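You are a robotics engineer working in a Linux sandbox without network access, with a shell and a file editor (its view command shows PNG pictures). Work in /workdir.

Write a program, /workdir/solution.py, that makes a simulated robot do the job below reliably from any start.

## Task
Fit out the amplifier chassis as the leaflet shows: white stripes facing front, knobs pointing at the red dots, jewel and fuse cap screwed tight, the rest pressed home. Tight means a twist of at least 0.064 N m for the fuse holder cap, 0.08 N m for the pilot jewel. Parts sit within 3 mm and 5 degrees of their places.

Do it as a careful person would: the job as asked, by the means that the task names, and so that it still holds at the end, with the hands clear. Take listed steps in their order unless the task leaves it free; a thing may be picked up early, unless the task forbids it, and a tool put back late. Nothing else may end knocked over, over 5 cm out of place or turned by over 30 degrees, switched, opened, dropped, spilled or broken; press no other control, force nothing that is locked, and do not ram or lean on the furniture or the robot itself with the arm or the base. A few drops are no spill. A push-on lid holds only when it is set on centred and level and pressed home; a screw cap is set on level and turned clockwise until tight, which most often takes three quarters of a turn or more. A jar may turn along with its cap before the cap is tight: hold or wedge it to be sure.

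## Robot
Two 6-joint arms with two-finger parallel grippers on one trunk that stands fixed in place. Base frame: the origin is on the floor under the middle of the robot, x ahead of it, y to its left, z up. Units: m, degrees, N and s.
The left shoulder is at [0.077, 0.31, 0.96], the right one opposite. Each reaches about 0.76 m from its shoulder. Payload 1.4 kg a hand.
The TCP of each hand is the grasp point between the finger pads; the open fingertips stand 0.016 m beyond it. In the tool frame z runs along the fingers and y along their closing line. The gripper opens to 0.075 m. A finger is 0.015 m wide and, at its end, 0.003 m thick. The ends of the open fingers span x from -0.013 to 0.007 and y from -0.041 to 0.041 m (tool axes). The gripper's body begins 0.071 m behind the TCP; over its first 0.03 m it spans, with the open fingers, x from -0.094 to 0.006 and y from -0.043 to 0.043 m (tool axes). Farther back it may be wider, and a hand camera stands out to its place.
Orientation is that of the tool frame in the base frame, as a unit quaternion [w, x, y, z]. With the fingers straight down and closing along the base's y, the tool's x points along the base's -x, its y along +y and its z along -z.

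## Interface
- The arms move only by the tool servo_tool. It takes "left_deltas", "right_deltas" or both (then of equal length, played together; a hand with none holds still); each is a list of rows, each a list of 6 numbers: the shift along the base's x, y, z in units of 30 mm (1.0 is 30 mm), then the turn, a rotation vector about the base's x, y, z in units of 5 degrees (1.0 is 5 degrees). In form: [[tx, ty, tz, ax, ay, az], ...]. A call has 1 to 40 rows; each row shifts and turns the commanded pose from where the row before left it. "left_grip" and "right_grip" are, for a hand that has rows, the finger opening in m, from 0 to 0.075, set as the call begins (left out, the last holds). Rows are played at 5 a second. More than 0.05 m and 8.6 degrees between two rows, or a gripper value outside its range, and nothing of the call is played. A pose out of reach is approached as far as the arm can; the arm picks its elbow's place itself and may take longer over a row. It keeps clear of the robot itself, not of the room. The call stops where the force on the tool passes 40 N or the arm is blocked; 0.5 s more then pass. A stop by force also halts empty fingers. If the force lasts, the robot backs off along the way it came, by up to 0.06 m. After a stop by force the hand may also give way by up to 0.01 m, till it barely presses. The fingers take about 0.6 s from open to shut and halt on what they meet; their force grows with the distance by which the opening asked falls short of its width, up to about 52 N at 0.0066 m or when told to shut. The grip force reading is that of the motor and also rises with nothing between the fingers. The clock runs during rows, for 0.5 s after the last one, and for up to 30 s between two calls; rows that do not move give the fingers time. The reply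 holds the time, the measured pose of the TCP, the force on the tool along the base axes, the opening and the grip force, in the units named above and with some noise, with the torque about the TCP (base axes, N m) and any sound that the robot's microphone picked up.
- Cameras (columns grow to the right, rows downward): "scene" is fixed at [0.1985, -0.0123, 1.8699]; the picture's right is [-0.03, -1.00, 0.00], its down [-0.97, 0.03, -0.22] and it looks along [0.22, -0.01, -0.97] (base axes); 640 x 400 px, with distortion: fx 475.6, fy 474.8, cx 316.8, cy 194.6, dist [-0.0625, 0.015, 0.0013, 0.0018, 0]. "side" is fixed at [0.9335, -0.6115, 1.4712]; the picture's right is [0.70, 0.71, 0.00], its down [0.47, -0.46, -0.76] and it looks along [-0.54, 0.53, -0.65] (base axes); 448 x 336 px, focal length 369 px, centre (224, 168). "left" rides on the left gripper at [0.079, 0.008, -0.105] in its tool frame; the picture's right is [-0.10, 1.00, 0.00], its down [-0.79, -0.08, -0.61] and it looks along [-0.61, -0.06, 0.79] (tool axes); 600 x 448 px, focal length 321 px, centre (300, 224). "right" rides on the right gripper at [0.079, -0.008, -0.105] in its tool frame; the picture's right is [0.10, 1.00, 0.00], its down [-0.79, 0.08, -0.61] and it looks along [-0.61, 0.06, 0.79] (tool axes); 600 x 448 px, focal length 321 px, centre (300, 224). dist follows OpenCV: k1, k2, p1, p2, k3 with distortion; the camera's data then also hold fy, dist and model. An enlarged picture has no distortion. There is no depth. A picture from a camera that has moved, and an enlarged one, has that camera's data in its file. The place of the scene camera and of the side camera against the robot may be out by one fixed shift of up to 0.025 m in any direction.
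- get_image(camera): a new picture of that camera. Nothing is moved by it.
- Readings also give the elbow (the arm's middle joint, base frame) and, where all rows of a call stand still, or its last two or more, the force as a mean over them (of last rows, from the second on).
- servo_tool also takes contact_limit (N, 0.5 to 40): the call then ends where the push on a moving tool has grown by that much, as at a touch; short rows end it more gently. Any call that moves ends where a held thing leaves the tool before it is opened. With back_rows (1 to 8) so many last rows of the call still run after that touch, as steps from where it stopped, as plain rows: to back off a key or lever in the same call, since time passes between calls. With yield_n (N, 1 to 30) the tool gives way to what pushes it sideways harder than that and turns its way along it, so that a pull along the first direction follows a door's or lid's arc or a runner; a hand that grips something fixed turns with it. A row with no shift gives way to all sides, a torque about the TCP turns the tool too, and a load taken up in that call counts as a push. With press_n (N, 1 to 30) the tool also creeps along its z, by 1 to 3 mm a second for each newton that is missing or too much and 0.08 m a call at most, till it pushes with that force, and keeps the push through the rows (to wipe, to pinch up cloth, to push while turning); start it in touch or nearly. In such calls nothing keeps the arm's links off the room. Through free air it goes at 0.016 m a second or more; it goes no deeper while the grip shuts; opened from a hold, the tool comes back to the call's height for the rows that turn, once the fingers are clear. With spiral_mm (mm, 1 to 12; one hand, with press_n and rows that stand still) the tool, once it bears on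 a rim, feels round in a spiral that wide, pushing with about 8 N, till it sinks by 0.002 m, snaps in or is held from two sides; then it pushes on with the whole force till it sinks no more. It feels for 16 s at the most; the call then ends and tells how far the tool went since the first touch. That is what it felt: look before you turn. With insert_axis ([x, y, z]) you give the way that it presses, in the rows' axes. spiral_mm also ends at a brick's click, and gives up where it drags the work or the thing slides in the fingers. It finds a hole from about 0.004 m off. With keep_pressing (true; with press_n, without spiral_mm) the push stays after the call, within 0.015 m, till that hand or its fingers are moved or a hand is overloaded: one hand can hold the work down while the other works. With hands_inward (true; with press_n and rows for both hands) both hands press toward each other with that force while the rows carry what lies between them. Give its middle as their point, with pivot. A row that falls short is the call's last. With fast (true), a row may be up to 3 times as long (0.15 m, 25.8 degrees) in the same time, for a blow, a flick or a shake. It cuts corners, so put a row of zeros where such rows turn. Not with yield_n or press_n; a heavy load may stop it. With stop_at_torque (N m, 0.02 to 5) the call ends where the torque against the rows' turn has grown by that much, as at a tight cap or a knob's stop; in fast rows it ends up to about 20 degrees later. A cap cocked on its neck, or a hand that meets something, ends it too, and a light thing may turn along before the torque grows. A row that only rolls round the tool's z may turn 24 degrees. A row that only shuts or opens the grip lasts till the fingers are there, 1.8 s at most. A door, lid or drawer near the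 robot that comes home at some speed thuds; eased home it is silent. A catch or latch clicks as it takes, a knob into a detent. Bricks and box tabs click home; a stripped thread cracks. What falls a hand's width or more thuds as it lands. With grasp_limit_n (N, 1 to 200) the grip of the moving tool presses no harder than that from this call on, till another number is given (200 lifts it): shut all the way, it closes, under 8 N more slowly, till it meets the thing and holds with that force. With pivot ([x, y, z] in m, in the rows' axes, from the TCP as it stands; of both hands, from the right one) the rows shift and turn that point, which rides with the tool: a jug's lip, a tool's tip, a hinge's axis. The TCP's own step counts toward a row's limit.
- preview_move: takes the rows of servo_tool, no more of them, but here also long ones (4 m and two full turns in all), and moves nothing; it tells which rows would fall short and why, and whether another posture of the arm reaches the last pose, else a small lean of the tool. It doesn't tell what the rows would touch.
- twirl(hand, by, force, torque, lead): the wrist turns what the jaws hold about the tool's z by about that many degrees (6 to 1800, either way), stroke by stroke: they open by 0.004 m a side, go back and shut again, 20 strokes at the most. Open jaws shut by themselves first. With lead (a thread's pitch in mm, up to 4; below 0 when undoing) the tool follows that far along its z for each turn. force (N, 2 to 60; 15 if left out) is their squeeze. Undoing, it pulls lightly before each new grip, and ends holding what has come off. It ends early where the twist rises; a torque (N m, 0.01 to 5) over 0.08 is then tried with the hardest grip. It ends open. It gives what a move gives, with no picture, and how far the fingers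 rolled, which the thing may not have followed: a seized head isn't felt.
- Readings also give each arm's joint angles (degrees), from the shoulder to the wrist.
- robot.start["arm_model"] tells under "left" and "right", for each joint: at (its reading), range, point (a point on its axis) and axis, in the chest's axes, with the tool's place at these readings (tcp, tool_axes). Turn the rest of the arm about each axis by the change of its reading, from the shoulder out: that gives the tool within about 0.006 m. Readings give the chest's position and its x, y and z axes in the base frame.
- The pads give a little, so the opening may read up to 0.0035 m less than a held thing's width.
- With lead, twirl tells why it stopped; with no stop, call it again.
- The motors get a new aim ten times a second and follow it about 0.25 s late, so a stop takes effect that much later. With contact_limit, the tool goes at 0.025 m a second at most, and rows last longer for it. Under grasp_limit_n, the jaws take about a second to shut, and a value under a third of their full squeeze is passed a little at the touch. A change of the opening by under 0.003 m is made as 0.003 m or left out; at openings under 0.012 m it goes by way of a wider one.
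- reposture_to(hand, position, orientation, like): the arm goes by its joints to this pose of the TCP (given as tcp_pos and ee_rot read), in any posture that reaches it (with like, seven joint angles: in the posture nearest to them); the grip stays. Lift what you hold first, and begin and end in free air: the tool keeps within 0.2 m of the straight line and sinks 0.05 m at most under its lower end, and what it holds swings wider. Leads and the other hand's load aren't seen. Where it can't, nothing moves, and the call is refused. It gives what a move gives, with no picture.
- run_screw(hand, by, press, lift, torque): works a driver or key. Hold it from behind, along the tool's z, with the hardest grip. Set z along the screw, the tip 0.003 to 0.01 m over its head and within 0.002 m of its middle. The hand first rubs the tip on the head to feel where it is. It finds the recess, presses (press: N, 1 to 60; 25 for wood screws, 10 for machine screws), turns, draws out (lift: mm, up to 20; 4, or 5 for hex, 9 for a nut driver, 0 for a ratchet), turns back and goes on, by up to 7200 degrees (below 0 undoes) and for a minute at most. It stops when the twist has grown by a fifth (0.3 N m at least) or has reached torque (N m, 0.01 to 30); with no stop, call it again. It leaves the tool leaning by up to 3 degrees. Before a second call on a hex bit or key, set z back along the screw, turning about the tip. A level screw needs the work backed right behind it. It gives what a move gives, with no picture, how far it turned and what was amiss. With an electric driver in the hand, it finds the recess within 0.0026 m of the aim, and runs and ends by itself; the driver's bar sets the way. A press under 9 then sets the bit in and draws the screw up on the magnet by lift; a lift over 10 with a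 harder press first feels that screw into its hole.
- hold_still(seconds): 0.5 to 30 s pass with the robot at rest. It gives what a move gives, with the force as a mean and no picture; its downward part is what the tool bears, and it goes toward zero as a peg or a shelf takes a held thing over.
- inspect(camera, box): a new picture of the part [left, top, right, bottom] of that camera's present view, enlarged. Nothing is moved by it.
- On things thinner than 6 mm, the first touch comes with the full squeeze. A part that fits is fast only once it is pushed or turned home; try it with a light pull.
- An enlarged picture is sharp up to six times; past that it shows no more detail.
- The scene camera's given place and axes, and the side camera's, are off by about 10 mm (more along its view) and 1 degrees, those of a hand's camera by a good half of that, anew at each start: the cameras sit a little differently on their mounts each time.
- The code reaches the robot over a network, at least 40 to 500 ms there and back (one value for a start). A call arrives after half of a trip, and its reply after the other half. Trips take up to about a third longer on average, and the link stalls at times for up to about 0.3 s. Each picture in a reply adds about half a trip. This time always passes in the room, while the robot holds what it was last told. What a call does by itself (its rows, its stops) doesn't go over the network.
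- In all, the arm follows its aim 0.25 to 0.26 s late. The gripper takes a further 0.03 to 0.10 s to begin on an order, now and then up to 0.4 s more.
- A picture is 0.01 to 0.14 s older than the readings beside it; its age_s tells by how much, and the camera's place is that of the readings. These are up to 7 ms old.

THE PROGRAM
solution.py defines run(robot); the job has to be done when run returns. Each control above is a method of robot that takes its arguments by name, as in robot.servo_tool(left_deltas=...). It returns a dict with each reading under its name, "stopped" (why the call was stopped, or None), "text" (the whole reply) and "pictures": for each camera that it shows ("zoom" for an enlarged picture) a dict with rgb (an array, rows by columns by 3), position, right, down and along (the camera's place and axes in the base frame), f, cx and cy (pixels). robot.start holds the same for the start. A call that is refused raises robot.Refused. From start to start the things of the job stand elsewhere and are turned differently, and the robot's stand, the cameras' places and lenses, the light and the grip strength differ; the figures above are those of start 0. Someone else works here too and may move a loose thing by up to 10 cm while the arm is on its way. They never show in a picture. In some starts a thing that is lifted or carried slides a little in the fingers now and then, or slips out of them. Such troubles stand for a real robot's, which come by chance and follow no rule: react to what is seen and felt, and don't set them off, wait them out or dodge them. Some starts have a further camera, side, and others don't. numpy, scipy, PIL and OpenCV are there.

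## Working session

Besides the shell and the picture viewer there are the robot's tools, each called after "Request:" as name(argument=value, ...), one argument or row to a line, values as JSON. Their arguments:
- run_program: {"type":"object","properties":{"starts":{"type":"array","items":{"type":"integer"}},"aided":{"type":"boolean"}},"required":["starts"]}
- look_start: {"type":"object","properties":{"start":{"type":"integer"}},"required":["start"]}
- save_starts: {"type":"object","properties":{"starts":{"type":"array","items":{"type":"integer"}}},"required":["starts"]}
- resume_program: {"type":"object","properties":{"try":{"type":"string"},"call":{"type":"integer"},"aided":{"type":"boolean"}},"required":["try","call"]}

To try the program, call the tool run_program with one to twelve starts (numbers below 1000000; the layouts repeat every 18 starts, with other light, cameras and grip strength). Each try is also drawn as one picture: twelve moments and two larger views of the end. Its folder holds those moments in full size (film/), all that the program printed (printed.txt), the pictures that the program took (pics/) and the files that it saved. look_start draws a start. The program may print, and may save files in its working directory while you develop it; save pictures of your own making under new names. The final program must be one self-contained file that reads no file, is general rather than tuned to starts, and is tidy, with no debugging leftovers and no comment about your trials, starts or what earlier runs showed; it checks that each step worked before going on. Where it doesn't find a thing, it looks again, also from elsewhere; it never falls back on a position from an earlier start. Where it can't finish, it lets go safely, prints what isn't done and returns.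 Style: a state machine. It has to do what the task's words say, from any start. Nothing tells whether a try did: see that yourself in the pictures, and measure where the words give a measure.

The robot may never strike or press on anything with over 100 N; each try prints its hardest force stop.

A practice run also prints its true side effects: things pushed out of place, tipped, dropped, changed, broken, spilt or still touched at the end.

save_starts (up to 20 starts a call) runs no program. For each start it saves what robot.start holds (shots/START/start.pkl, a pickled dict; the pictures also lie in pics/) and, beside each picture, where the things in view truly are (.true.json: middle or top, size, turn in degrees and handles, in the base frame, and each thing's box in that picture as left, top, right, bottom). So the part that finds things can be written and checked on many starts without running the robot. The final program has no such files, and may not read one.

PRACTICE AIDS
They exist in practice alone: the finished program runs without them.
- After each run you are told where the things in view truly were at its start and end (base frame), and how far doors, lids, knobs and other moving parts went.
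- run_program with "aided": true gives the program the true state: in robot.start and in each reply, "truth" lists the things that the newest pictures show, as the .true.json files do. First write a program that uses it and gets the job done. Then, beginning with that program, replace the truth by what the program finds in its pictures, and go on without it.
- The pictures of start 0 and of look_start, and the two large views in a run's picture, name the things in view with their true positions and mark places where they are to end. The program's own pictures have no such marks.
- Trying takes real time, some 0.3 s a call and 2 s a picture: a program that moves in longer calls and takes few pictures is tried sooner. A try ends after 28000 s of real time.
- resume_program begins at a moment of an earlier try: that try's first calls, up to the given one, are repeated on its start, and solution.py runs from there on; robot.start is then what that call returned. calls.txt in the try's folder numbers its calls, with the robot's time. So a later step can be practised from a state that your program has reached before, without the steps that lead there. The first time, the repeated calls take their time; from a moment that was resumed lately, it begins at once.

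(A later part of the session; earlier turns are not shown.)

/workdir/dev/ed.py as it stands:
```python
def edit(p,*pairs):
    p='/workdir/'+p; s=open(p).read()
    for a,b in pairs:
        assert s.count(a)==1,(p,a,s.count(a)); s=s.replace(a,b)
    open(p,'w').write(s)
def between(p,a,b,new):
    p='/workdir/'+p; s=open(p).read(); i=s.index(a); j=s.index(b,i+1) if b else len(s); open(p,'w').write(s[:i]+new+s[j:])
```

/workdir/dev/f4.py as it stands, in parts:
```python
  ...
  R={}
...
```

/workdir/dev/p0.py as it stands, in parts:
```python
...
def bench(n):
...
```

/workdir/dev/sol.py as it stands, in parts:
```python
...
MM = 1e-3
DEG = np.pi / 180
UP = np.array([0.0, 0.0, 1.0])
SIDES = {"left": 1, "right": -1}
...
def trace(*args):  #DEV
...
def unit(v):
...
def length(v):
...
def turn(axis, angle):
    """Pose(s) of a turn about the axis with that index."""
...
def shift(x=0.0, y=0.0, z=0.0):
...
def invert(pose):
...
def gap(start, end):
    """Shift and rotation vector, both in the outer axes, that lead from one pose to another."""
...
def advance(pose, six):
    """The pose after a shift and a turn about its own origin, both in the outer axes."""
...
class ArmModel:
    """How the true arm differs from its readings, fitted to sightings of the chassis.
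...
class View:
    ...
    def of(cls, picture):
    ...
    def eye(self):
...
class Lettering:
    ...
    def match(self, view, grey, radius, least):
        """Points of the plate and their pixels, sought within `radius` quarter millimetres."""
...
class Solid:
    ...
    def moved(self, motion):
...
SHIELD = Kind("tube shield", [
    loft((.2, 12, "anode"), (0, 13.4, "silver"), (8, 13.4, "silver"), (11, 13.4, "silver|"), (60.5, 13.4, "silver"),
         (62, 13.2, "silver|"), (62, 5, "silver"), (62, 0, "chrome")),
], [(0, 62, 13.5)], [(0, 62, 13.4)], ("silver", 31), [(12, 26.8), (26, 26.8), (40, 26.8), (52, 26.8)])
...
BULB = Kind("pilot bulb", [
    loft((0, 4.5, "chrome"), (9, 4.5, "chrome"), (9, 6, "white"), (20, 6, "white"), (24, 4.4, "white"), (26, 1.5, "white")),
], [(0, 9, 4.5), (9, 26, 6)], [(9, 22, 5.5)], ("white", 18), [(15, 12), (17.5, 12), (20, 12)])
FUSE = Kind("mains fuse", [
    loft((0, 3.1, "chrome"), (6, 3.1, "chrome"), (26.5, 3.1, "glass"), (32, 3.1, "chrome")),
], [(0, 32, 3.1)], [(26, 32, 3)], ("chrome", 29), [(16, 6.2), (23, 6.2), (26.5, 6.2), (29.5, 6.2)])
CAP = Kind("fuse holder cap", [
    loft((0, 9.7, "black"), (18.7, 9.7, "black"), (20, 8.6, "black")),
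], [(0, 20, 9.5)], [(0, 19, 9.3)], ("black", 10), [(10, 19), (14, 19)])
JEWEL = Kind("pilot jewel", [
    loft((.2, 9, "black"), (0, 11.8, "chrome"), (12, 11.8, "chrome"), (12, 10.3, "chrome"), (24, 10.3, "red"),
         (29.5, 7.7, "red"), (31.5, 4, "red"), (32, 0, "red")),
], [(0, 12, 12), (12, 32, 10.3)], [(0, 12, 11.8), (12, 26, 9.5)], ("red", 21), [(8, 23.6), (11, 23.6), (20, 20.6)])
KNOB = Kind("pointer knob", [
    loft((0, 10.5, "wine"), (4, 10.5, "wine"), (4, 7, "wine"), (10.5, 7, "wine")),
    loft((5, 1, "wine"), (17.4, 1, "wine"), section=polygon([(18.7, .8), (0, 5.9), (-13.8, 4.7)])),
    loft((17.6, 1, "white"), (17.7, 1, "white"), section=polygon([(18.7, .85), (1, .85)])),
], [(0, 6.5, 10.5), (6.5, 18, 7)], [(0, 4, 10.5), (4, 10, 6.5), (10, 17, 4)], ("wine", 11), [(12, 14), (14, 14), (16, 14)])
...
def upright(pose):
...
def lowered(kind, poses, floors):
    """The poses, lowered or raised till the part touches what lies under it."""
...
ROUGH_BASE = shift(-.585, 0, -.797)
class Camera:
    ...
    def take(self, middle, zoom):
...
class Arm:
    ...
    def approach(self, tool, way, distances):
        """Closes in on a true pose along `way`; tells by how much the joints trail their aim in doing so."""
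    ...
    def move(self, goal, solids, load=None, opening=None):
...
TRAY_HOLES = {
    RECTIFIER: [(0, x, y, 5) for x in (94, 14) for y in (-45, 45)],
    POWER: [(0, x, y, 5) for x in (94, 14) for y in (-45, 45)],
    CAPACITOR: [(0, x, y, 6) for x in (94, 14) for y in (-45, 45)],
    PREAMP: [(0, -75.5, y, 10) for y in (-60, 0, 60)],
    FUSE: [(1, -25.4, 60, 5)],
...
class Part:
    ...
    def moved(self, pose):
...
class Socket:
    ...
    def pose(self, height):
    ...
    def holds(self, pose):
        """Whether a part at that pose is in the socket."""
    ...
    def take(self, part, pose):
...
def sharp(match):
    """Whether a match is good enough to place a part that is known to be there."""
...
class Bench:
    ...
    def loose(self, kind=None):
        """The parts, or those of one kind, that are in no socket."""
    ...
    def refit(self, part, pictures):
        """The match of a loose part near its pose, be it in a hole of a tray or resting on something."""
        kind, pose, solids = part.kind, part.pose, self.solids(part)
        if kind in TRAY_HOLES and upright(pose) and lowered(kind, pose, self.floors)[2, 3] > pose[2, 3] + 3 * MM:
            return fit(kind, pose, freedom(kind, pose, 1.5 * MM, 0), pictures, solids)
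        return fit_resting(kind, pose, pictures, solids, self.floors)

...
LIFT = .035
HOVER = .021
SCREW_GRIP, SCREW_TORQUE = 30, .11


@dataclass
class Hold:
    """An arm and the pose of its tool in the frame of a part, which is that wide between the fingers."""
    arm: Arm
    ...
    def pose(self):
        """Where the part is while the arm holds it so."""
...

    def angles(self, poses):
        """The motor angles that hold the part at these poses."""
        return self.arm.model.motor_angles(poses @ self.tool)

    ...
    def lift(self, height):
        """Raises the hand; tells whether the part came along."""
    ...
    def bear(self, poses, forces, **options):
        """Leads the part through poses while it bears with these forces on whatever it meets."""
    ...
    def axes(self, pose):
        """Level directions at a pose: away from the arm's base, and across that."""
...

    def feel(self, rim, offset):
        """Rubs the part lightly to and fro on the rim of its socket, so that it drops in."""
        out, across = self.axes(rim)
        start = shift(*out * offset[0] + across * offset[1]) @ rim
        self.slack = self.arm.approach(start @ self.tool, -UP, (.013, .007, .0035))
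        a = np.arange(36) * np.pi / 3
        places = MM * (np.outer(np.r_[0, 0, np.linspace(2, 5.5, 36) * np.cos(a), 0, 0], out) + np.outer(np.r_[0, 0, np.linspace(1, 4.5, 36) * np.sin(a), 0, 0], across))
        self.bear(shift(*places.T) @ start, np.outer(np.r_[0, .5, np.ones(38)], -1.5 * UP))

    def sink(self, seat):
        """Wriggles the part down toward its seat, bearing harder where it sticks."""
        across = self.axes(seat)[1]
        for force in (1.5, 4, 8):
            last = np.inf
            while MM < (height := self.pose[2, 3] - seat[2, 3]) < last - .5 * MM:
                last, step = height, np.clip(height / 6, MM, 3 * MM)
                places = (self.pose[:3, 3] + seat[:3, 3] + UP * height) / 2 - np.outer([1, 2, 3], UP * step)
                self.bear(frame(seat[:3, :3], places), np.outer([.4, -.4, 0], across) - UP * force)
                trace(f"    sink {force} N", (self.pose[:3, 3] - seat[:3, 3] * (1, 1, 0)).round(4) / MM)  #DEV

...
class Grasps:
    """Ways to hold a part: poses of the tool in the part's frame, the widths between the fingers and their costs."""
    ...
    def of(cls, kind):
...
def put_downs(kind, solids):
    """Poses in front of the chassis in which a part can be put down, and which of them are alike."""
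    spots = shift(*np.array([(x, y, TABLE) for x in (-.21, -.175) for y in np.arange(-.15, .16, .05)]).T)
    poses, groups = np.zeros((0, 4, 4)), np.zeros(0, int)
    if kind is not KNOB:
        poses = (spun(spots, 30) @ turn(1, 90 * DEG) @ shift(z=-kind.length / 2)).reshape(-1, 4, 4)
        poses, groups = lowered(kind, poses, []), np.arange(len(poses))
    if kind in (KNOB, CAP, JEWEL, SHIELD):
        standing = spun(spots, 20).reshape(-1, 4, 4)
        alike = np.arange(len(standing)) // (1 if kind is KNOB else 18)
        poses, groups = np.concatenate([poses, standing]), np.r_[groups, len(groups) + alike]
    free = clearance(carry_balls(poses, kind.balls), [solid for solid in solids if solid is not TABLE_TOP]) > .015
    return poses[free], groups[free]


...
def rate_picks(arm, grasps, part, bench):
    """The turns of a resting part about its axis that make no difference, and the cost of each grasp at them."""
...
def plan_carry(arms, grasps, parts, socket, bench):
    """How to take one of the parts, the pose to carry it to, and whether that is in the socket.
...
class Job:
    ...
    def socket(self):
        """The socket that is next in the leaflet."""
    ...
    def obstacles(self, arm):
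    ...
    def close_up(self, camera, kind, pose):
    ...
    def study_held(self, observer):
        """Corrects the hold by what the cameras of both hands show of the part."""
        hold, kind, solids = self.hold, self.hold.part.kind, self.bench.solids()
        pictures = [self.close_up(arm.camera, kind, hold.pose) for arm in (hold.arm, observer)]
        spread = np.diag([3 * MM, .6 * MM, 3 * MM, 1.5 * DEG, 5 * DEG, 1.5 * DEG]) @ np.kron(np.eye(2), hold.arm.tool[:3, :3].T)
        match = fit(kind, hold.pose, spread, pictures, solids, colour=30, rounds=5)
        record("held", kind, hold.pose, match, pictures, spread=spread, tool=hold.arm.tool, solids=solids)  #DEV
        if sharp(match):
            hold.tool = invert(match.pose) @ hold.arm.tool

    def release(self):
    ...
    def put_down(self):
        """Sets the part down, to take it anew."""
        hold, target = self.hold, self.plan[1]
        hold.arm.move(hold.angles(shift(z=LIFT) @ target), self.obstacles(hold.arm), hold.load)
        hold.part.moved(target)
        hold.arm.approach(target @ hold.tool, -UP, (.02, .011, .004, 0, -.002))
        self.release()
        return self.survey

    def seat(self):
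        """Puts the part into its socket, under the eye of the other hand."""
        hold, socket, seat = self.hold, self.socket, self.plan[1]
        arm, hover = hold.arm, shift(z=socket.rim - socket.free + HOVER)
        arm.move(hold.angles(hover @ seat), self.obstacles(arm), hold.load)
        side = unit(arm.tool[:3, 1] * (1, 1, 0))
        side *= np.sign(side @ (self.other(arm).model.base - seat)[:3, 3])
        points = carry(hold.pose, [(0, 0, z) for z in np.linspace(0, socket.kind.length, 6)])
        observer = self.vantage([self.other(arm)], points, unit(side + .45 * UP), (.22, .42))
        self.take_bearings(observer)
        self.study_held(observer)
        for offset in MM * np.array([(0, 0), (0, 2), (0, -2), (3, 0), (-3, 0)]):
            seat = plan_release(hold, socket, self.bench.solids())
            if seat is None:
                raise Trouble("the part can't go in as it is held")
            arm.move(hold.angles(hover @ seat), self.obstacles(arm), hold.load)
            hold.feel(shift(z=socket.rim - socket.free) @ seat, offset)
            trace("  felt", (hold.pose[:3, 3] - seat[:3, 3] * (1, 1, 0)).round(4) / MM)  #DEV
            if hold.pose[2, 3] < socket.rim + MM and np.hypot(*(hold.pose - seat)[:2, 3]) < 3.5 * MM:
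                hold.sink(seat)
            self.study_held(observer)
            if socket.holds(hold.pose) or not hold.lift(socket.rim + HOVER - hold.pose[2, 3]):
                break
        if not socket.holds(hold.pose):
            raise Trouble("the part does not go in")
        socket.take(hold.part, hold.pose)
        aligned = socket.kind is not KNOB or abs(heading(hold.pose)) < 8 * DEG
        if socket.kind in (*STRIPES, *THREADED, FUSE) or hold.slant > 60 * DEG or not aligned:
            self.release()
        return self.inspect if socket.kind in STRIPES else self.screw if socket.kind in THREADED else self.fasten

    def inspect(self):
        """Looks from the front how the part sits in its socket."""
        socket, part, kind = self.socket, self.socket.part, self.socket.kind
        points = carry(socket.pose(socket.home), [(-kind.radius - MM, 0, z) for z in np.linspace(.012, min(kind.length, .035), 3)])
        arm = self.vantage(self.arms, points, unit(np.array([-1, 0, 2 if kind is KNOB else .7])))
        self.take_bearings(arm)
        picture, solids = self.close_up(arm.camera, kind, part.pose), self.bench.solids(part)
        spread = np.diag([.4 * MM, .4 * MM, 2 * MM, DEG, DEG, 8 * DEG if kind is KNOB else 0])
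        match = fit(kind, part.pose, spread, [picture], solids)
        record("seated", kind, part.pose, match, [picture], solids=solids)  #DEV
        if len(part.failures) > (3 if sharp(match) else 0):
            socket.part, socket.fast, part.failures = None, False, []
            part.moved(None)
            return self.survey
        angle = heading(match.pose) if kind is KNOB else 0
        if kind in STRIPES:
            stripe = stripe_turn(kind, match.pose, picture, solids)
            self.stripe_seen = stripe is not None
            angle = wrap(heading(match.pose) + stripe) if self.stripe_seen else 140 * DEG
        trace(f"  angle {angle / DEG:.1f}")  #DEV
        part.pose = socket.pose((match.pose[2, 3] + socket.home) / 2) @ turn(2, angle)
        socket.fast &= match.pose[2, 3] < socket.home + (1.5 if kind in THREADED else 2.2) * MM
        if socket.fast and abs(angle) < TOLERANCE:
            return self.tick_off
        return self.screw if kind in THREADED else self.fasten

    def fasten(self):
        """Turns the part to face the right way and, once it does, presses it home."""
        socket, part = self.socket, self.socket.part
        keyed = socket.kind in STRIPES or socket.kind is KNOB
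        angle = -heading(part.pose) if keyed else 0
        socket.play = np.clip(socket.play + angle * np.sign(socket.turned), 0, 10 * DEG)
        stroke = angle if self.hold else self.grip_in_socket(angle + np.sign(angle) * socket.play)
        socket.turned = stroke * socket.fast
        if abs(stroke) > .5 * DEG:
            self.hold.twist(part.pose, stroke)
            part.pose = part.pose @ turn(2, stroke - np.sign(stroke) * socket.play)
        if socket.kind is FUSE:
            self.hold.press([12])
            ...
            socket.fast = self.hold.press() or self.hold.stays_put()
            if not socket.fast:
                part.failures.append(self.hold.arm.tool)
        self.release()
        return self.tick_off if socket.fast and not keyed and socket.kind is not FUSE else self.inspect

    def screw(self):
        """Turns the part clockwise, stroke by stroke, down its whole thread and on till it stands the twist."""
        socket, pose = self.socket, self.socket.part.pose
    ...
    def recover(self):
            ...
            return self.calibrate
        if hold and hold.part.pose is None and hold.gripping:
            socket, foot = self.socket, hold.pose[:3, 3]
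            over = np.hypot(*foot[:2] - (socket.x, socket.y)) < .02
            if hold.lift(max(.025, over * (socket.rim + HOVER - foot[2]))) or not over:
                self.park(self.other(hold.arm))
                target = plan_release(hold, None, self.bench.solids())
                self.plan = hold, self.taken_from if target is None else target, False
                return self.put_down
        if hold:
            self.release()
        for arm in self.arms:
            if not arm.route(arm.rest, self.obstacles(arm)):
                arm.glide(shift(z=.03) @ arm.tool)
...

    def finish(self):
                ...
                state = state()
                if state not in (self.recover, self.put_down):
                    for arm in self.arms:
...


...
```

```bash
cd /workdir; cat src/10_kin.py; sed -n 1,215p src/20_view.py | cut -c1-170 | grep -v '^    "[A-Za-z0-9+/=]\{60,\}'
```

```text
# ---------------------------------------------------------------------------------------------
# Kinematics of one arm, from the point where its first axis is level with the shoulder
# ---------------------------------------------------------------------------------------------

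SHOULDER, UPPER_ARM, WRIST, PALM, TCP_OFFSET = 0.02, 0.264, 0.074, 0.1663, 0.044
FOREARM, FOREARM_CRANK = np.hypot(0.245, 0.06), np.arctan2(0.06, 0.245)
# Joints: swivel, shoulder, elbow (0 = stretched), wrist pitch, wrist yaw, roll.
JOINT_LOW = np.array([-110, -40, 0, -88, -88, -118]) * DEG
JOINT_HIGH = np.array([110, 118, 161, 88, 88, 118]) * DEG
STIFFNESS = np.array([80, 80, 80, 10, 10, 10])
MOST_GIVE = np.array([10, 11, 10, 11, 11, 11]) * DEG


def link_frames(q):
    """Frames of the six links and of the tool for joint angles q."""
    swivel = turn(2, q[..., 0])
    upper = swivel @ shift(x=SHOULDER) @ turn(1, q[..., 1])
    fore = upper @ shift(z=UPPER_ARM) @ turn(1, q[..., 2])
    pitch = fore @ shift(z=FOREARM) @ turn(1, q[..., 3] + FOREARM_CRANK)
    yaw = pitch @ shift(z=WRIST) @ turn(0, -q[..., 4])
    roll = yaw @ turn(2, q[..., 5])
    return swivel, upper, fore, pitch, yaw, roll, roll @ shift(TCP_OFFSET, 0, PALM)


def forward(q):
    return link_frames(q)[-1]


def inverse(tool):
    """Joint angles (elbow up) for tool poses; the elbow angle is below 0 where they are too far."""
    x, z = tool[..., :3, 0], tool[..., :3, 2]
    centre = tool[..., :3, 3] - PALM * z - TCP_OFFSET * x
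    swivel = np.arctan2(centre[..., 1], centre[..., 0])
    out = np.stack([np.cos(swivel), np.sin(swivel), 0 * swivel], -1)
    dip = np.arctan2(-z[..., 2], (z * out).sum(-1))
    yaw = np.arcsin(np.clip(out[..., 0] * z[..., 1] - out[..., 1] * z[..., 0], -1, 1))
    reach = np.hypot(centre[..., 0], centre[..., 1]) - WRIST * np.cos(dip) - SHOULDER
    height = centre[..., 2] + WRIST * np.sin(dip)
    cosine = (reach ** 2 + height ** 2 - UPPER_ARM ** 2 - FOREARM ** 2) / (2 * UPPER_ARM * FOREARM)
    elbow = np.where(cosine > 1, 1 - cosine, np.arccos(np.clip(cosine, -1, 1)))
    shoulder = np.arctan2(reach, height) - np.arctan2(FOREARM * np.sin(elbow), UPPER_ARM + FOREARM * np.cos(elbow))
    pitch = wrap(dip + np.pi / 2 - shoulder - elbow - FOREARM_CRANK)
    level = -out * np.sin(dip)[..., None] - UP * np.cos(dip)[..., None]
    roll = np.arctan2((np.cross(level, x) * z).sum(-1), (level * x).sum(-1))
    return np.stack([swivel, shoulder, elbow, pitch, yaw, roll], -1)


def jacobian(q):
    """The tool's shift and turn (rows) for a turn of each joint (columns)."""
    *links, tool = link_frames(q)
    axes = [links[0][..., :3, 2], *[link[..., :3, 1] for link in links[1:4]], -links[4][..., :3, 0], links[5][..., :3, 2]]
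    return np.stack([np.concatenate([np.cross(axis, (tool - link)[..., :3, 3]), axis], -1)
                     for axis, link in zip(axes, links)], -1)


def joint_room(q):
    """The least angle between the joints and their limits; a nearly stretched elbow counts as one."""
    room = np.minimum(q - JOINT_LOW, JOINT_HIGH - q)
    room[..., 2] = np.minimum((q[..., 2] - 8 * DEG) / 2, room[..., 2])
    room[..., 4] -= 8 * DEG
    return room.min(-1)


def gravity_torques(q):
    """Rough torque of the links' weight on each joint, in N m."""
    links = link_frames(q)
    weights = [(1, 13.0, (0, 0, 0.13)), (2, 10.0, (0, 0, 0.125)), (3, 4.4, (0, 0, 0.037)),
               (4, 4.0, (0, 0, 0.02)), (5, 6.4, (0.004, 0, 0.07))]
    axes = [links[0][..., :3, 2], *[link[..., :3, 1] for link in links[1:4]], -links[4][..., :3, 0], links[5][..., :3, 2]]
    torques = np.zeros(q.shape)
    for link, weight, centre in weights:
        at = carry(links[link], centre)
        for joint in range(1, link + 1):
            lever = at - links[joint][..., :3, 3]
            torques[..., joint] += weight * (lever[..., 0] * axes[joint][..., 1] - lever[..., 1] * axes[joint][..., 0])
    return torques


class ArmModel:
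    """How the true arm differs from its readings, fitted to sightings of the chassis.

    The 30 numbers: the arm's base, the joints' zeros, the camera's mount, the joints' give under
    the arm's weight and their play under it.
    """
    MEAN = np.r_[np.zeros(18), np.array([0, .07, 0, .3, .25, 0, 0, 0, 0, .04, .07, .14]) * DEG]
    SPREAD = np.r_[.04, .04, .03, np.array([1.2, 1.2, 2.5, 1.2, 1, 1, 1.5, 2, 2]) * DEG, .003, .003, .005,
                   np.array([.5, .5, .5, .001, .03, .05, .15, .2, .001, .001, .001, .001, .03, .04, .05]) * DEG]
    BACKLASH = np.array([.095, 0, 0, 0, .03, .02]) * DEG

    def __init__(self, base, mount):
        self.nominal_base, self.nominal_mount = base, mount
        self.values = self.MEAN.copy()
        self.sightings = []

    @property
    def base(self):
        return self.nominal_base @ nudge(self.values[:6])

    @property
    def mount(self):
        return self.nominal_mount @ nudge(self.values[12:18])

    def joint_error(self, torques):
        return self.values[6:12] + self.values[18:24] * torques + self.values[24:] * np.tanh(torques / .05)

    def tool(self, q, lag=0.0):
        """True tool pose at the motor angles q, the links lagging by `lag` within their backlash."""
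        return self.base @ forward(q - lag + self.joint_error(gravity_torques(q)))

    def motor_angles(self, tool, exact=True):
        q = inverse(invert(self.base) @ tool)
        rough = q - self.values[6:12]
        return q - self.joint_error(gravity_torques(rough)) if exact else rough

    def reframe(self, motion):
        """Takes the model over into another frame."""
        self.nominal_base = motion @ self.nominal_base
        self.sightings = [(q, torques, seen @ invert(motion), weight) for q, torques, seen, weight in self.sightings]

    def learn(self, q, lag, camera, covariance):
        """Takes in a true pose of the hand camera, with its covariance in the camera's own axes."""
        noise = np.diag(np.r_[[.3 * MM] * 3, [.05 * DEG] * 3] ** 2)
        weight = np.linalg.cholesky(np.linalg.inv(covariance + noise)).T
        self.sightings.append((q - lag, gravity_torques(q), invert(camera), weight))
        angles, torques, seen, weights = map(np.array, zip(*self.sightings[:16], *self.sightings[16:][-50:]))

        def misfit(scaled):
            self.values = self.MEAN + scaled * self.SPREAD
            off = seen @ self.base @ forward(angles + self.joint_error(torques)) @ self.mount
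            six = np.c_[off[:, :3, 3], (off[:, [2, 0, 1], [1, 2, 0]] - off[:, [1, 2, 0], [2, 0, 1]]) / 2]
            errors = (weights @ six[..., None]).ravel()
            return np.r_[errors / (1 + (errors / 3) ** 2) ** .25, scaled]

        misfit(least_squares(misfit, (self.values - self.MEAN) / self.SPREAD, max_nfev=12, ftol=1e-3).x)


# ---------------------------------------------------------------------------------------------
# Pictures, and where they were taken from
# ---------------------------------------------------------------------------------------------

@dataclass
class View:
    """A pinhole picture. The pose's axes are the picture's right, its down and its line of sight."""
    rgb: np.ndarray
    focal: float
    centre: np.ndarray
    pose: np.ndarray

    @classmethod
    def of(cls, picture):
        axes = np.array([picture["right"], picture["down"], picture["along"]], float).T
        left, _, right = np.linalg.svd(axes)
        return cls(picture["rgb"], picture["f"], np.array([picture["cx"], picture["cy"]]) - .5,
                   frame(left @ right, picture["position"]))

    def at(self, pose):
        return View(self.rgb, self.focal, self.centre, pose)

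    @property
    def size(self):
        return np.array(self.rgb.shape[1::-1])

    @property
    def eye(self):
        return self.pose[:3, 3]

    @property
    def matrix(self):
        """The 3 x 4 projection matrix."""
        lens = np.array([[self.focal, 0, self.centre[0]], [0, self.focal, self.centre[1]], [0, 0, 1]])
        return lens @ invert(self.pose)[:3]

    def depth(self, points):
        return (np.asarray(points) - self.eye) @ self.pose[:3, 2]

    def project(self, points):
        local = (np.asarray(points) - self.eye) @ self.pose[:3, :3]
        return local[..., :2] / np.maximum(local[..., 2:], 1e-3) * self.focal + self.centre

    def shows(self, pixels, border=0):
        return ((pixels >= border) & (pixels <= self.size - 1 - border)).all(-1)

    def on_level(self, pixels, height):
        """Where the rays through these pixels meet the level plane at that height."""
        flat = (np.asarray(pixels, float) - self.centre) / self.focal
        rays = flat @ self.pose[:3, :2].T + self.pose[:3, 2]
        return self.eye + rays * (height - self.eye[2]) / rays[..., 2:]

    def paint(self, mask, points, value):
        """Sets the mask where it shows the convex hull of the points."""
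        hull = cv2.convexHull(np.clip(self.project(points), -2e4, 2e4).round().astype(np.int32))
        cv2.fillConvexPoly(mask, hull, value)

    def homography(self, other):
        """Maps this view's pixels to those of another one that is taken from the same place."""
        return other.matrix[:, :3] @ np.linalg.inv(self.matrix[:, :3])


def top_view(eye, height, low, high, resolution):
    """An empty view from `eye` that maps a level rectangle to scale, x up and y to the left."""
    pose = frame([[0, -1, 0], [-1, 0, 0], [0, 0, -1]], eye)
    size = np.ceil((np.array(high) - low)[::-1] * resolution).astype(int)
    centre = (np.array(high) - eye[:2])[::-1] * resolution
    return View(np.zeros((size[1], size[0], 3), np.uint8), resolution * (eye[2] - height), centre, pose)


def stitch(target, tiles):
    """Fills a view from others that are taken from the same place; what none shows stays black."""
    for tile in tiles:
        mapping, size = target.homography(tile), tuple(target.size)
        picture = cv2.warpPerspective(tile.rgb, mapping, size, flags=cv2.WARP_INVERSE_MAP | cv2.INTER_CUBIC,
                                      borderMode=cv2.BORDER_REPLICATE)
        shown = cv2.warpPerspective(np.ones(tile.rgb.shape[:2], np.uint8), mapping, size,
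                                    flags=cv2.WARP_INVERSE_MAP | cv2.INTER_NEAREST) > 0
        target.rgb[shown] = np.maximum(picture[shown], 1)
    return target


# The lettering and the dial dots on the top plate: one bit a pixel, 4 pixels a millimetre.
LETTERING = """
@@LETTERING@@
"""


class Lettering:
    """Finds where a picture was taken from by the lettering on the chassis."""
    TO_PLATE = np.array([[0, -.25 * MM, 99.875 * MM], [-.25 * MM, 0, 179.875 * MM], [0, 0, 0], [0, 0, 1]])
    DOT = 28

    def __init__(self):
        bits = np.frombuffer(zlib.decompress(base64.b64decode(LETTERING)), np.uint8)
        ink = np.unpackbits(bits).reshape(800, 1440)
        self.ink = ink.astype(np.float32)
        self.patches = []
        for x, y, w, h, _ in cv2.connectedComponentsWithStats(cv2.dilate(ink, np.ones((3, 13), np.uint8)))[2][1:]:
            if w < 40:
                self.patches.append((x + (w - self.DOT) // 2, y + (h - self.DOT) // 2, self.DOT, self.DOT))
            else:
                count = round(w / 55)
                self.patches += [(x + i * w // count, y - 4, w // count, h + 8) for i in range(count)]
        self.points = np.array([self.TO_PLATE[:3] @ [x + w / 2 - .5, y + h / 2 - .5, 1] for x, y, w, h in self.patches])

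    def guesses(self, view, span, rolls, scales):
        """Poses near the view's own at which the lettering as a whole lines up, the best first."""
        shrink = min(1.0, 600 * view.depth((-.03, 0, 0)) / view.focal)
        grey = cv2.resize(view.rgb[..., 1], None, fx=shrink, fy=shrink, interpolation=cv2.INTER_AREA).astype(np.float32)
        paper = cv2.morphologyEx(grey, cv2.MORPH_CLOSE, np.ones((4, 4), np.uint8))
        ground = cv2.erode(paper, np.ones((7, 7), np.uint8))
        marks = np.minimum((paper - grey) / (paper + 30), .25) * (ground > .7 * paper) * (ground > 60)
        marks = cv2.GaussianBlur(marks, (0, 0), 1.5)
        marks -= cv2.GaussianBlur(marks, (0, 0), 6)
        focal, soft = view.focal * shrink, cv2.GaussianBlur(self.ink, (0, 0), 3)
        rim, found = int(span * focal), []
        canvas = np.array([[shrink, 0, rim + (shrink - 1) / 2], [0, shrink, rim + (shrink - 1) / 2], [0, 0, 1]])
        for roll in rolls:
            for scale in scales:
                pose = shift(*(scale - 1) * view.eye) @ turn(2, roll) @ view.pose
                model = cv2.warpPerspective(soft, canvas @ view.at(pose).matrix @ self.TO_PLATE,
                                            (grey.shape[1] + 2 * rim, grey.shape[0] + 2 * rim))
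                model = cv2.GaussianBlur(model, (0, 0), 1.2)
                score = cv2.matchTemplate(model, marks, cv2.TM_CCORR) / np.sqrt((model ** 2).sum() + 1e-6)
                for _ in range(3):
                    _, best, _, (u, v) = cv2.minMaxLoc(score)
                    cv2.circle(score, (u, v), 6, 0, -1)
                    middle = view.at(pose).project((-.03, 0, 0))
                    rays = unit(np.c_[(middle + np.array([[0, 0], [rim - u, rim - v]]) / shrink - view.centre) / view.focal, [1, 1]])
                    found.append((best, pose @ frame(rotation(np.cross(rays[1], rays[0])))))
        return [pose for _, pose in sorted(found, key=lambda item: -item[0])]

    def match(self, view, grey, radius, least):
        """Points of the plate and their pixels, sought within `radius` quarter millimetres."""
        mapping = view.matrix @ self.TO_PLATE
        points, pixels = [], []
        for point, (x, y, w, h) in zip(self.points, self.patches):
            corners = np.array([[x, y, 1], [x + w, y, 1], [x, y + h, 1], [x + w, y + h, 1]]) @ mapping.T
            if corners[:, 2].min() < .02 or (w == self.DOT and radius > 16):
                continue
            corners = corners[:, :2] / corners[:, 2:]
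            if not view.shows(corners).all():
                continue
            steps = np.array([(corners[1] - corners[0]) / w, (corners[2] - corners[0]) / h])
            blur = np.maximum(.8 * np.sqrt(np.diag(np.linalg.inv(steps @ steps.T))), .8)
            if blur.max() > (6 if w == self.DOT else 9):
                continue
            model = cv2.GaussianBlur(self.ink[y - 16:y + h + 16, x - 16:x + w + 16], (0, 0), blur[0], sigmaY=blur[1])
            window = cv2.warpPerspective(grey, mapping @ [[1, 0, x - radius], [0, 1, y - radius], [0, 0, 1.0]],
                                         (w + 2 * radius, h + 2 * radius), flags=cv2.WARP_INVERSE_MAP | cv2.INTER_CUBIC,
                                         borderMode=cv2.BORDER_REPLICATE)
            score = cv2.matchTemplate(window, -model[16:-16, 16:-16], cv2.TM_CCOEFF_NORMED)
            _, best, _, (u, v) = cv2.minMaxLoc(score)
            if best > least and 0 < u < 2 * radius and 0 < v < 2 * radius:
                off = np.array([u + peak_offset(score[v, u - 1:u + 2]), v + peak_offset(score[v - 1:v + 2, u])]) - radius
                points.append(point)
                pixels.append(view.project(point + self.TO_PLATE[:3, :2] @ off))
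        return np.array(points), np.array(pixels)

    def refine(self, view, spread, wide=True):
        """The view's true pose, its covariance in the camera's axes and the number of marks seen.

        `spread` tells how far the view's own pose may be off, as a distance and an angle.
        """
        grey = view.rgb[..., 1].astype(np.float32)
        spread, six = np.repeat(spread, 3), np.zeros(6)
        rounds = [(36, 3, .5), (20, 2, .6), (10, .7, .7), (6, .4, .8)]
        for radius, tolerance, least in rounds[0 if wide else 1:]:
            points, pixels = self.match(view.at(view.pose @ nudge(six)), grey, radius, least)
            if len(points) < 4:
                return None

            def misfit(six):
                errors = (view.at(view.pose @ nudge(six)).project(points) - pixels).ravel() / tolerance
                return np.r_[np.sign(errors) * np.sqrt(np.log1p(errors ** 2)), six / spread]

            fit = least_squares(misfit, six, x_scale=[.2, .2, .2, 1, 1, 1], max_nfev=25, ftol=1e-4)
            six = fit.x
        agreeing = int((np.abs(fit.fun[:-6]).reshape(-1, 2).max(1) < 1.2).sum())
        if agreeing < max(10, .7 * len(points)):
            return None
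        return view.pose @ nudge(six), np.linalg.inv(fit.jac.T @ fit.jac), agreeing

    def locate(self, view, span, rolls, scales, spread):
        """As refine, for a view whose pose may be off by the angle `span`."""
        for pose in self.guesses(view, span, rolls, scales)[:10]:
            found = self.refine(view.at(pose), spread)
            if found and found[2] >= 24:
                return found
        return None

    def drift(self, view):
        """How the chassis has slid on the table since the pose of the view was found; None if it has not."""
        found = self.refine(view, (.01, .01), False) or self.locate(view, .12, np.arange(-30, 31, 3) * DEG, [1], (.03, .03))
        ends = np.array([(-.03, -.15, 0), (-.03, .15, 0)])
        slid = view.on_level(view.at(found[0]).project(ends), 0) if found else ends
        trace("  drift", found and found[2], ((slid - ends)[:, :2] / MM).round(1).tolist())  #DEV
        if length(slid - ends).max() < MM:
            return None
        x, y, _ = slid[1] - slid[0]
        return shift(*slid.mean(0)) @ turn(2, np.arctan2(-x, y)) @ shift(*-ends.mean(0))


def peak_offset(three):
    """Where the parabola through three scores peaks, from the middle one."""
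    return .5 * (three[0] - three[2]) / min(three[0] - 2 * three[1] + three[2], -1e-9)
```

```bash
cd /workdir/dev; cat > e1.py <<'EOF'
from ed import *
between('src/58_hold.py','    def feel(self','    def sink(self','''    def feel(self, rim, offsets):
        """Rubs the part lightly on the rim of a hole, in a spiral round each offset in turn, till it drops."""
        self.slack = self.arm.approach(rim @ self.tool, -UP, (.013, .007, .0035))
        for offset in offsets:
            places = (offset + SPIRAL) @ np.array(self.axes(rim))
            self.bear(shift(*places.T) @ rim, np.outer(np.minimum(np.arange(len(places)) * .75, 1.5), -UP))
            off = gap(rim, self.pose)
            trace("    rubbed", (offset / MM).round(1), (off[:3] / MM).round(1))  #DEV
            if off[2] < -2.5 * MM or length(off[:2]) > 4 * MM:
                break

''')
edit('src/58_hold.py',('''SCREW_GRIP, SCREW_TORQUE = 30, .11
''','''SCREW_GRIP, SCREW_TORQUE = 30, .11
# A search for a hole: a spiral, wider along the arm, where its joints stick more, and the offsets for each attempt.
SPIRAL = MM * np.pad(np.linspace((2, 1), (5.5, 4.5), 30) * np.sin(np.arange(30)[:, None] * np.pi / 3 + (np.pi / 2, 0)), [(2, 2), (0, 0)])
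OFFSETS = .45 * MM * np.sqrt(np.arange(18))[:, None] * np.sin(np.arange(18)[:, None] * 2.4 + (np.pi / 2, 0))
OFFSETS = OFFSETS.reshape(3, 6, 2).swapaxes(0, 1)
'''),
('''    def angles(self, poses):''','''    def centre(self):
        """Takes the part's axis to lie midway between the fingers."""
        inner = invert(self.tool)
        axis = inner[:3, 2]
        self.tool = invert(advance(inner, np.r_[0, -inner[1, 3], 0, np.cross(axis, unit(axis * (1, 0, 1)))]))

    def angles(self, poses):'''))
edit('src/70_job.py',('''        pictures = [self.close_up(arm.camera, kind, hold.pose) for arm in (hold.arm, observer)]
''','''        pictures = [self.close_up(arm.camera, kind, hold.pose) for arm in (hold.arm, observer)]
        hold.centre()
'''),
('''        self.study_held(observer)
        for offset in MM * np.array([(0, 0), (0, 2), (0, -2), (3, 0), (-3, 0)]):
''','''        for offsets in OFFSETS:
            self.study_held(observer)
'''),
('@ seat, offset)','@ seat, offsets)'),
('''            if socket.holds(hold.pose) or not hold.lift(socket.rim + HOVER - hold.pose[2, 3]):
                break
        if not socket.holds(hold.pose):
''','''            if socket.holds(hold.pose):
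                break
            if not hold.lift(socket.rim + HOVER - hold.pose[2, 3]):
                return self.leave
        else:
'''),
('''    def inspect(self):''','''    def leave(self):
        """Lets go of a part that is stuck at the socket or has slipped out there, to see what became of it."""
        self.socket.take(self.hold.part, self.hold.pose)
        self.hold.part.failures.append(self.hold.arm.tool)
        self.release()
        return self.survey

    def inspect(self):'''),
('''        if len(part.failures) > (3 if sharp(match) else 0):
            socket.part, socket.fast, part.failures = None, False, []
            part.moved(None)
''','''        if len(part.failures) > (3 if sharp(match) and socket.holds(match.pose) else 0):
            socket.part, socket.fast, part.failures = None, False, []
            part.moved(match.pose if sharp(match) else None)
'''),
('''#DEV
        self.release()
        return self.inspect

    def tick_off''','''#DEV
        if not socket.fast:
            hold.part.failures.append(hold.arm.tool)
        self.release()
        return self.inspect

    def tick_off'''),
('''        if hold and hold.part.pose is None and hold.gripping:
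''','''        if hold and hold.part.pose is None:
'''),
('''            if hold.lift(max(.025, over * (socket.rim + HOVER - foot[2]))) or not over:
''','''            if hold.gripping and (hold.lift(max(.025, over * (socket.rim + HOVER - foot[2]))) or not over):
'''),
('''                return self.put_down
        if hold:
''','''                return self.put_down
            if over:
                return self.leave
        if hold:
'''),
('if state not in (self.recover, self.put_down):','if state not in (self.recover, self.put_down, self.leave):'),
('''        hold.arm.move(hold.angles(shift(z=LIFT) @ target), self.obstacles(hold.arm), hold.load)
        hold.part.moved(target)
        hold.arm.approach(target @ hold.tool, -UP, (.02, .011, .004, 0, -.002))
''','''        rim = lowered(hold.part.kind, target, self.bench.floors)
        hold.arm.move(hold.angles(shift(z=LIFT) @ target), self.obstacles(hold.arm), hold.load)
        hold.part.moved(target)
        if rim[2, 3] > target[2, 3] + 3 * MM:
            hold.feel(rim, OFFSETS[0])
            hold.sink(target)
        else:
            hold.arm.approach(target @ hold.tool, -UP, (.02, .011, .004, 0, -.002))
'''))
edit('src/55_bench.py',('''be it in a hole of a tray or resting on something."""''','''be it in a hole, on a socket or resting on a floor."""'''),
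('if kind in TRAY_HOLES and upright(pose) and lowered(kind, pose, self.floors)[2, 3] > pose[2, 3] + 3 * MM:','if upright(pose) and abs(lowered(kind, pose, self.floors)[2, 3] - pose[2, 3]) > 3 * MM:'))
edit('src/60_plan.py',('if kind in (KNOB, CAP, JEWEL, SHIELD):','if kind in (KNOB, CAP, JEWEL, SHIELD, BULB, FUSE):'))
EOF
python3 e1.py; cd ..; python3 dev/build.py log.py; cat dev/mock.py | head -70; cat > dev/t1.py <<'EOF'
from sol import *
import sol
sol.trace=print
class A: pass
arms=[]
for s,k in SIDES.items():
    a=A(); a.side=s; a.model=ArmModel(ROUGH_BASE@shift(.06,.3*k,.96),np.eye(4)); arms.append(a)
b=Bench(); g=Grasps.of(FUSE); print(len(g.tools)); print((OFFSETS/MM).round(1)[:2].tolist(),(SPIRAL/MM).round(1)[:9].tolist())
part=b.loose(FUSE)[0]
for spot in [(-.15,-.1),(-.12,-.3),(-.05,0.)]:
  for yaw in (0,50,90):
    part.pose=lowered(FUSE,shift(*spot,0)@turn(2,yaw*DEG)@turn(1,90*DEG),b.floors)
    print(spot,yaw,part.pose[2,3].round(4),[rate_picks(a,g,part,b)[1].min().round(1) for a in arms])
    plan_carry(arms,g,[part],b.sockets[10],b)
EOF
cd dev; python3 t1.py | cut -c1-200
```

```text
2381 lines
"kinematic dry run of the job: no vision, perfect arm"
from data import *
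import sol, traceback, collections
from multiprocessing import Pool
from scipy.spatial.transform import Rotation as Rot
cv2.setNumThreads(1)
from f4 import small
sol.STIFFNESS=sol.STIFFNESS*30
BN=pickle.load(open('bench.pkl','rb')); S0=pickle.load(open('/workdir/shots/0/start.pkl','rb'))
class Mock:
    class Refused(Exception): pass
    def __init__(s):
        s.start=S0; s.n=0; s.t=0; s.w={k:.075 for k in SIDES}; s.aim={}; s.turned=0
        for k in SIDES:
            w,*v=S0[k+'_ee_rot']; s.aim[k]=frame(Rot.from_quat([*v,w]).as_matrix(),S0[k+'_tcp_pos'])
    def reply(s,text='',stopped=None):
        s.n+=1; r=dict(text=text,stopped=stopped,t=s.t)
        for k in SIDES:
            x=Rot.from_matrix(s.aim[k][:3,:3]).as_quat(); r[k+'_ee_rot']=[x[3],*x[:3]]; r[k+'_tcp_pos']=s.aim[k][:3,3]; r[k+'_grip_width']=s.w[k]; r[k+'_joint angles']=[0]*7; r[k+'_wrist_torque']=[0,0,0]
        return r
    def servo_tool(s,**o):
        stop=None
        for k in SIDES:
            if k+'_deltas' in o:
                rows=np.array(o[k+'_deltas'])*Arm.ROW; m=3 if o.get('fast') else 1
                assert len(rows)<=40 and length(rows[:,:3]).max()<.05*m and length(rows[:,3:]).max()<8.6*DEG*m
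                for r in rows: s.aim[k]=advance(s.aim[k],r)
                s.t+=.2*len(rows)+.7
                q=inverse(invert(shift(.06,.3*SIDES[k],.96))@s.aim[k])
                if joint_room(q)<-1*DEG and not o.get('fast'): sol.trace('!! limit',k,(q/DEG).round())
                if k+'_grip' in o: s.w[k]=o[k+'_grip'] or (s.job.hold.width-.001 if s.job.hold else 0); s.t+=.5
                if 'stop_at_torque' in o:
                    stop='torque'
                    for r in rows[::-1]: s.aim[k]=advance(s.aim[k],-r)
        return s.reply('heard: snap' if o.get('fast') else '',stop)
    def reposture_to(s,**o): return s.reply()
    def inspect(s,camera,box):
        s.t+=.2; p=dict(S0['pictures'][camera])
        if camera in SIDES:
            a=s.job.arms[list(SIDES).index(camera)]; T=s.aim[camera]@a.model.nominal_mount
            p.update(position=T[:3,3],right=T[:3,0],down=T[:3,1],along=T[:3,2])
        r=s.reply(); r['pictures']=dict(zoom=p); return r
def one(n):
    sol.print=lambda *a:None
    s=survey(n); R=Mock(); J=R.job=Job(R); B=J.bench; log=[]; sol.trace=lambda *a:log.append(' '.join(map(str,a))); rng=np.random.default_rng(n)
    true=shift(-.585,-s['yc'],-.797)
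    J.scene.pose=true@J.scene.whole.pose; J.scene.register=lambda L:True; J.scene.map=lambda *a:s['table']
    for c in (J.scene,*[a.camera for a in J.arms]): c.whites=[s['white']]
    J.lettering.refine=lambda v,*a:(v.pose,np.eye(6)*1e-8,30); J.lettering.locate=J.lettering.refine; J.lettering.drift=lambda v:None
    B.trays=BN[n]['trays']; B.parts=[Part(KINDS[k],p) for k,p in BN[n]['parts']]; B.find_clutter(Picture(small(s['table'],.625),s['white']))
    B.find_trays=B.find_clutter=lambda p:None; mem={}
    def update(p):
        for part in B.loose():
            if part.pose is None and part in mem: part.moved(mem.pop(part))
    B.update=update
    pd=sol.plan_drag
    def drag(arms,g,part,b):
        r=pd(arms,g,part,b)
        if r: mem[part]=shift(*r[2]*.92)@part.pose
        return r
    sol.plan_drag=drag
    good=lambda p:Match(p,1,.5,.5,1)
    sol.fit=lambda kind,g,*a,**k:good(g); B.refit=lambda part,pics:good(part.pose); B.search=lambda *a:None
    seen={}
    def st(kind,pose,*a):
        if J.socket not in seen: seen[J.socket]=1; a=rng.uniform(-3.1,3.1); return wrap(a-heading(pose)) if abs(a)<1.2 else None
        return 0 if J.stripe_seen else rng.uniform(-1,1)
    sol.stripe_turn=st
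    t0=time.process_time()
    try: J.run()
544
[[[0.0, 0.0], [-0.3, 1.1], [-1.3, -0.8]], [[-0.3, 0.3], [-0.5, -1.1], [1.6, -0.3]]] [[0.0, 0.0], [0.0, 0.0], [2.0, 0.0], [1.1, 1.0], [-1.1, 1.1], [-2.4, 0.0], [-1.2, -1.3], [1.3, -1.4], [2.7, -0.0]]
(-0.15, -0.1) 0 -0.0549 [np.float64(inf), np.float64(inf)]
(-0.15, -0.1) 50 -0.0549 [np.float64(inf), np.float64(inf)]
(-0.15, -0.1) 90 -0.0549 [np.float64(inf), np.float64(2.5)]
plan mains fuse [-150.  -84.  -55.] right slant 80 tool [-13.   0.  18.] roll 0.00 start 2.64 total 6.30 via [-210.  150.  -42.] [0. 0. 1.]
(-0.12, -0.3) 0 -0.0389 [np.float64(inf), np.float64(2.6)]
plan mains fuse [-104. -300.  -39.] right slant 80 tool [-13.   0.  18.] roll 0.00 start 3.43 total 7.08 via [-210.  150.  -42.] [0. 0. 1.]
(-0.12, -0.3) 50 -0.0389 [np.float64(inf), np.float64(2.4)]
plan mains fuse [-110. -288.  -39.] right slant 80 tool [-13.   0.  18.] roll 0.00 start 2.44 total 6.10 via [-210.  150.  -42.] [0. 0. 1.]
(-0.12, -0.3) 90 -0.0389 [np.float64(inf), np.float64(2.4)]
plan mains fuse [-120. -284.  -39.] right slant 80 tool [-13.   0.  18.] roll 0.00 start 2.46 total 6.12 via [-210.  150.  -42.] [0. 0. 1.]
(-0.05, 0.0) 0 0.0031 [np.float64(inf), np.float64(inf)]
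(-0.05, 0.0) 50 0.0031 [np.float64(inf), np.float64(inf)]
(-0.05, 0.0) 90 0.0031 [np.float64(2.9), np.float64(inf)]
plan mains fuse [-50.  16.   3.] left slant 80 tool [-13.   0.  32.] roll 0.00 start 2.95 total 6.68 via [-175.    0.  -42.] [0. 0. 1.]
```

```bash
cd /workdir/dev; export OMP_NUM_THREADS=1 OPENBLAS_NUM_THREADS=1; timeout 500 python3 mock.py 0 21 2>&1 | tail -12 | cut -c1-220
```

```text
0 done 17 t=1800 calls 916 cpu 47 calibrate:73 survey:140 choose:0 pick:272 put_down:53 seat:723 inspect:44 fasten:259 tick_off:0 screw:225
21 done 17 t=1830 calls 926 cpu 55 calibrate:73 survey:162 choose:5 pick:298 put_down:72 seat:720 inspect:45 fasten:198 tick_off:0 drag:19 screw:228
```

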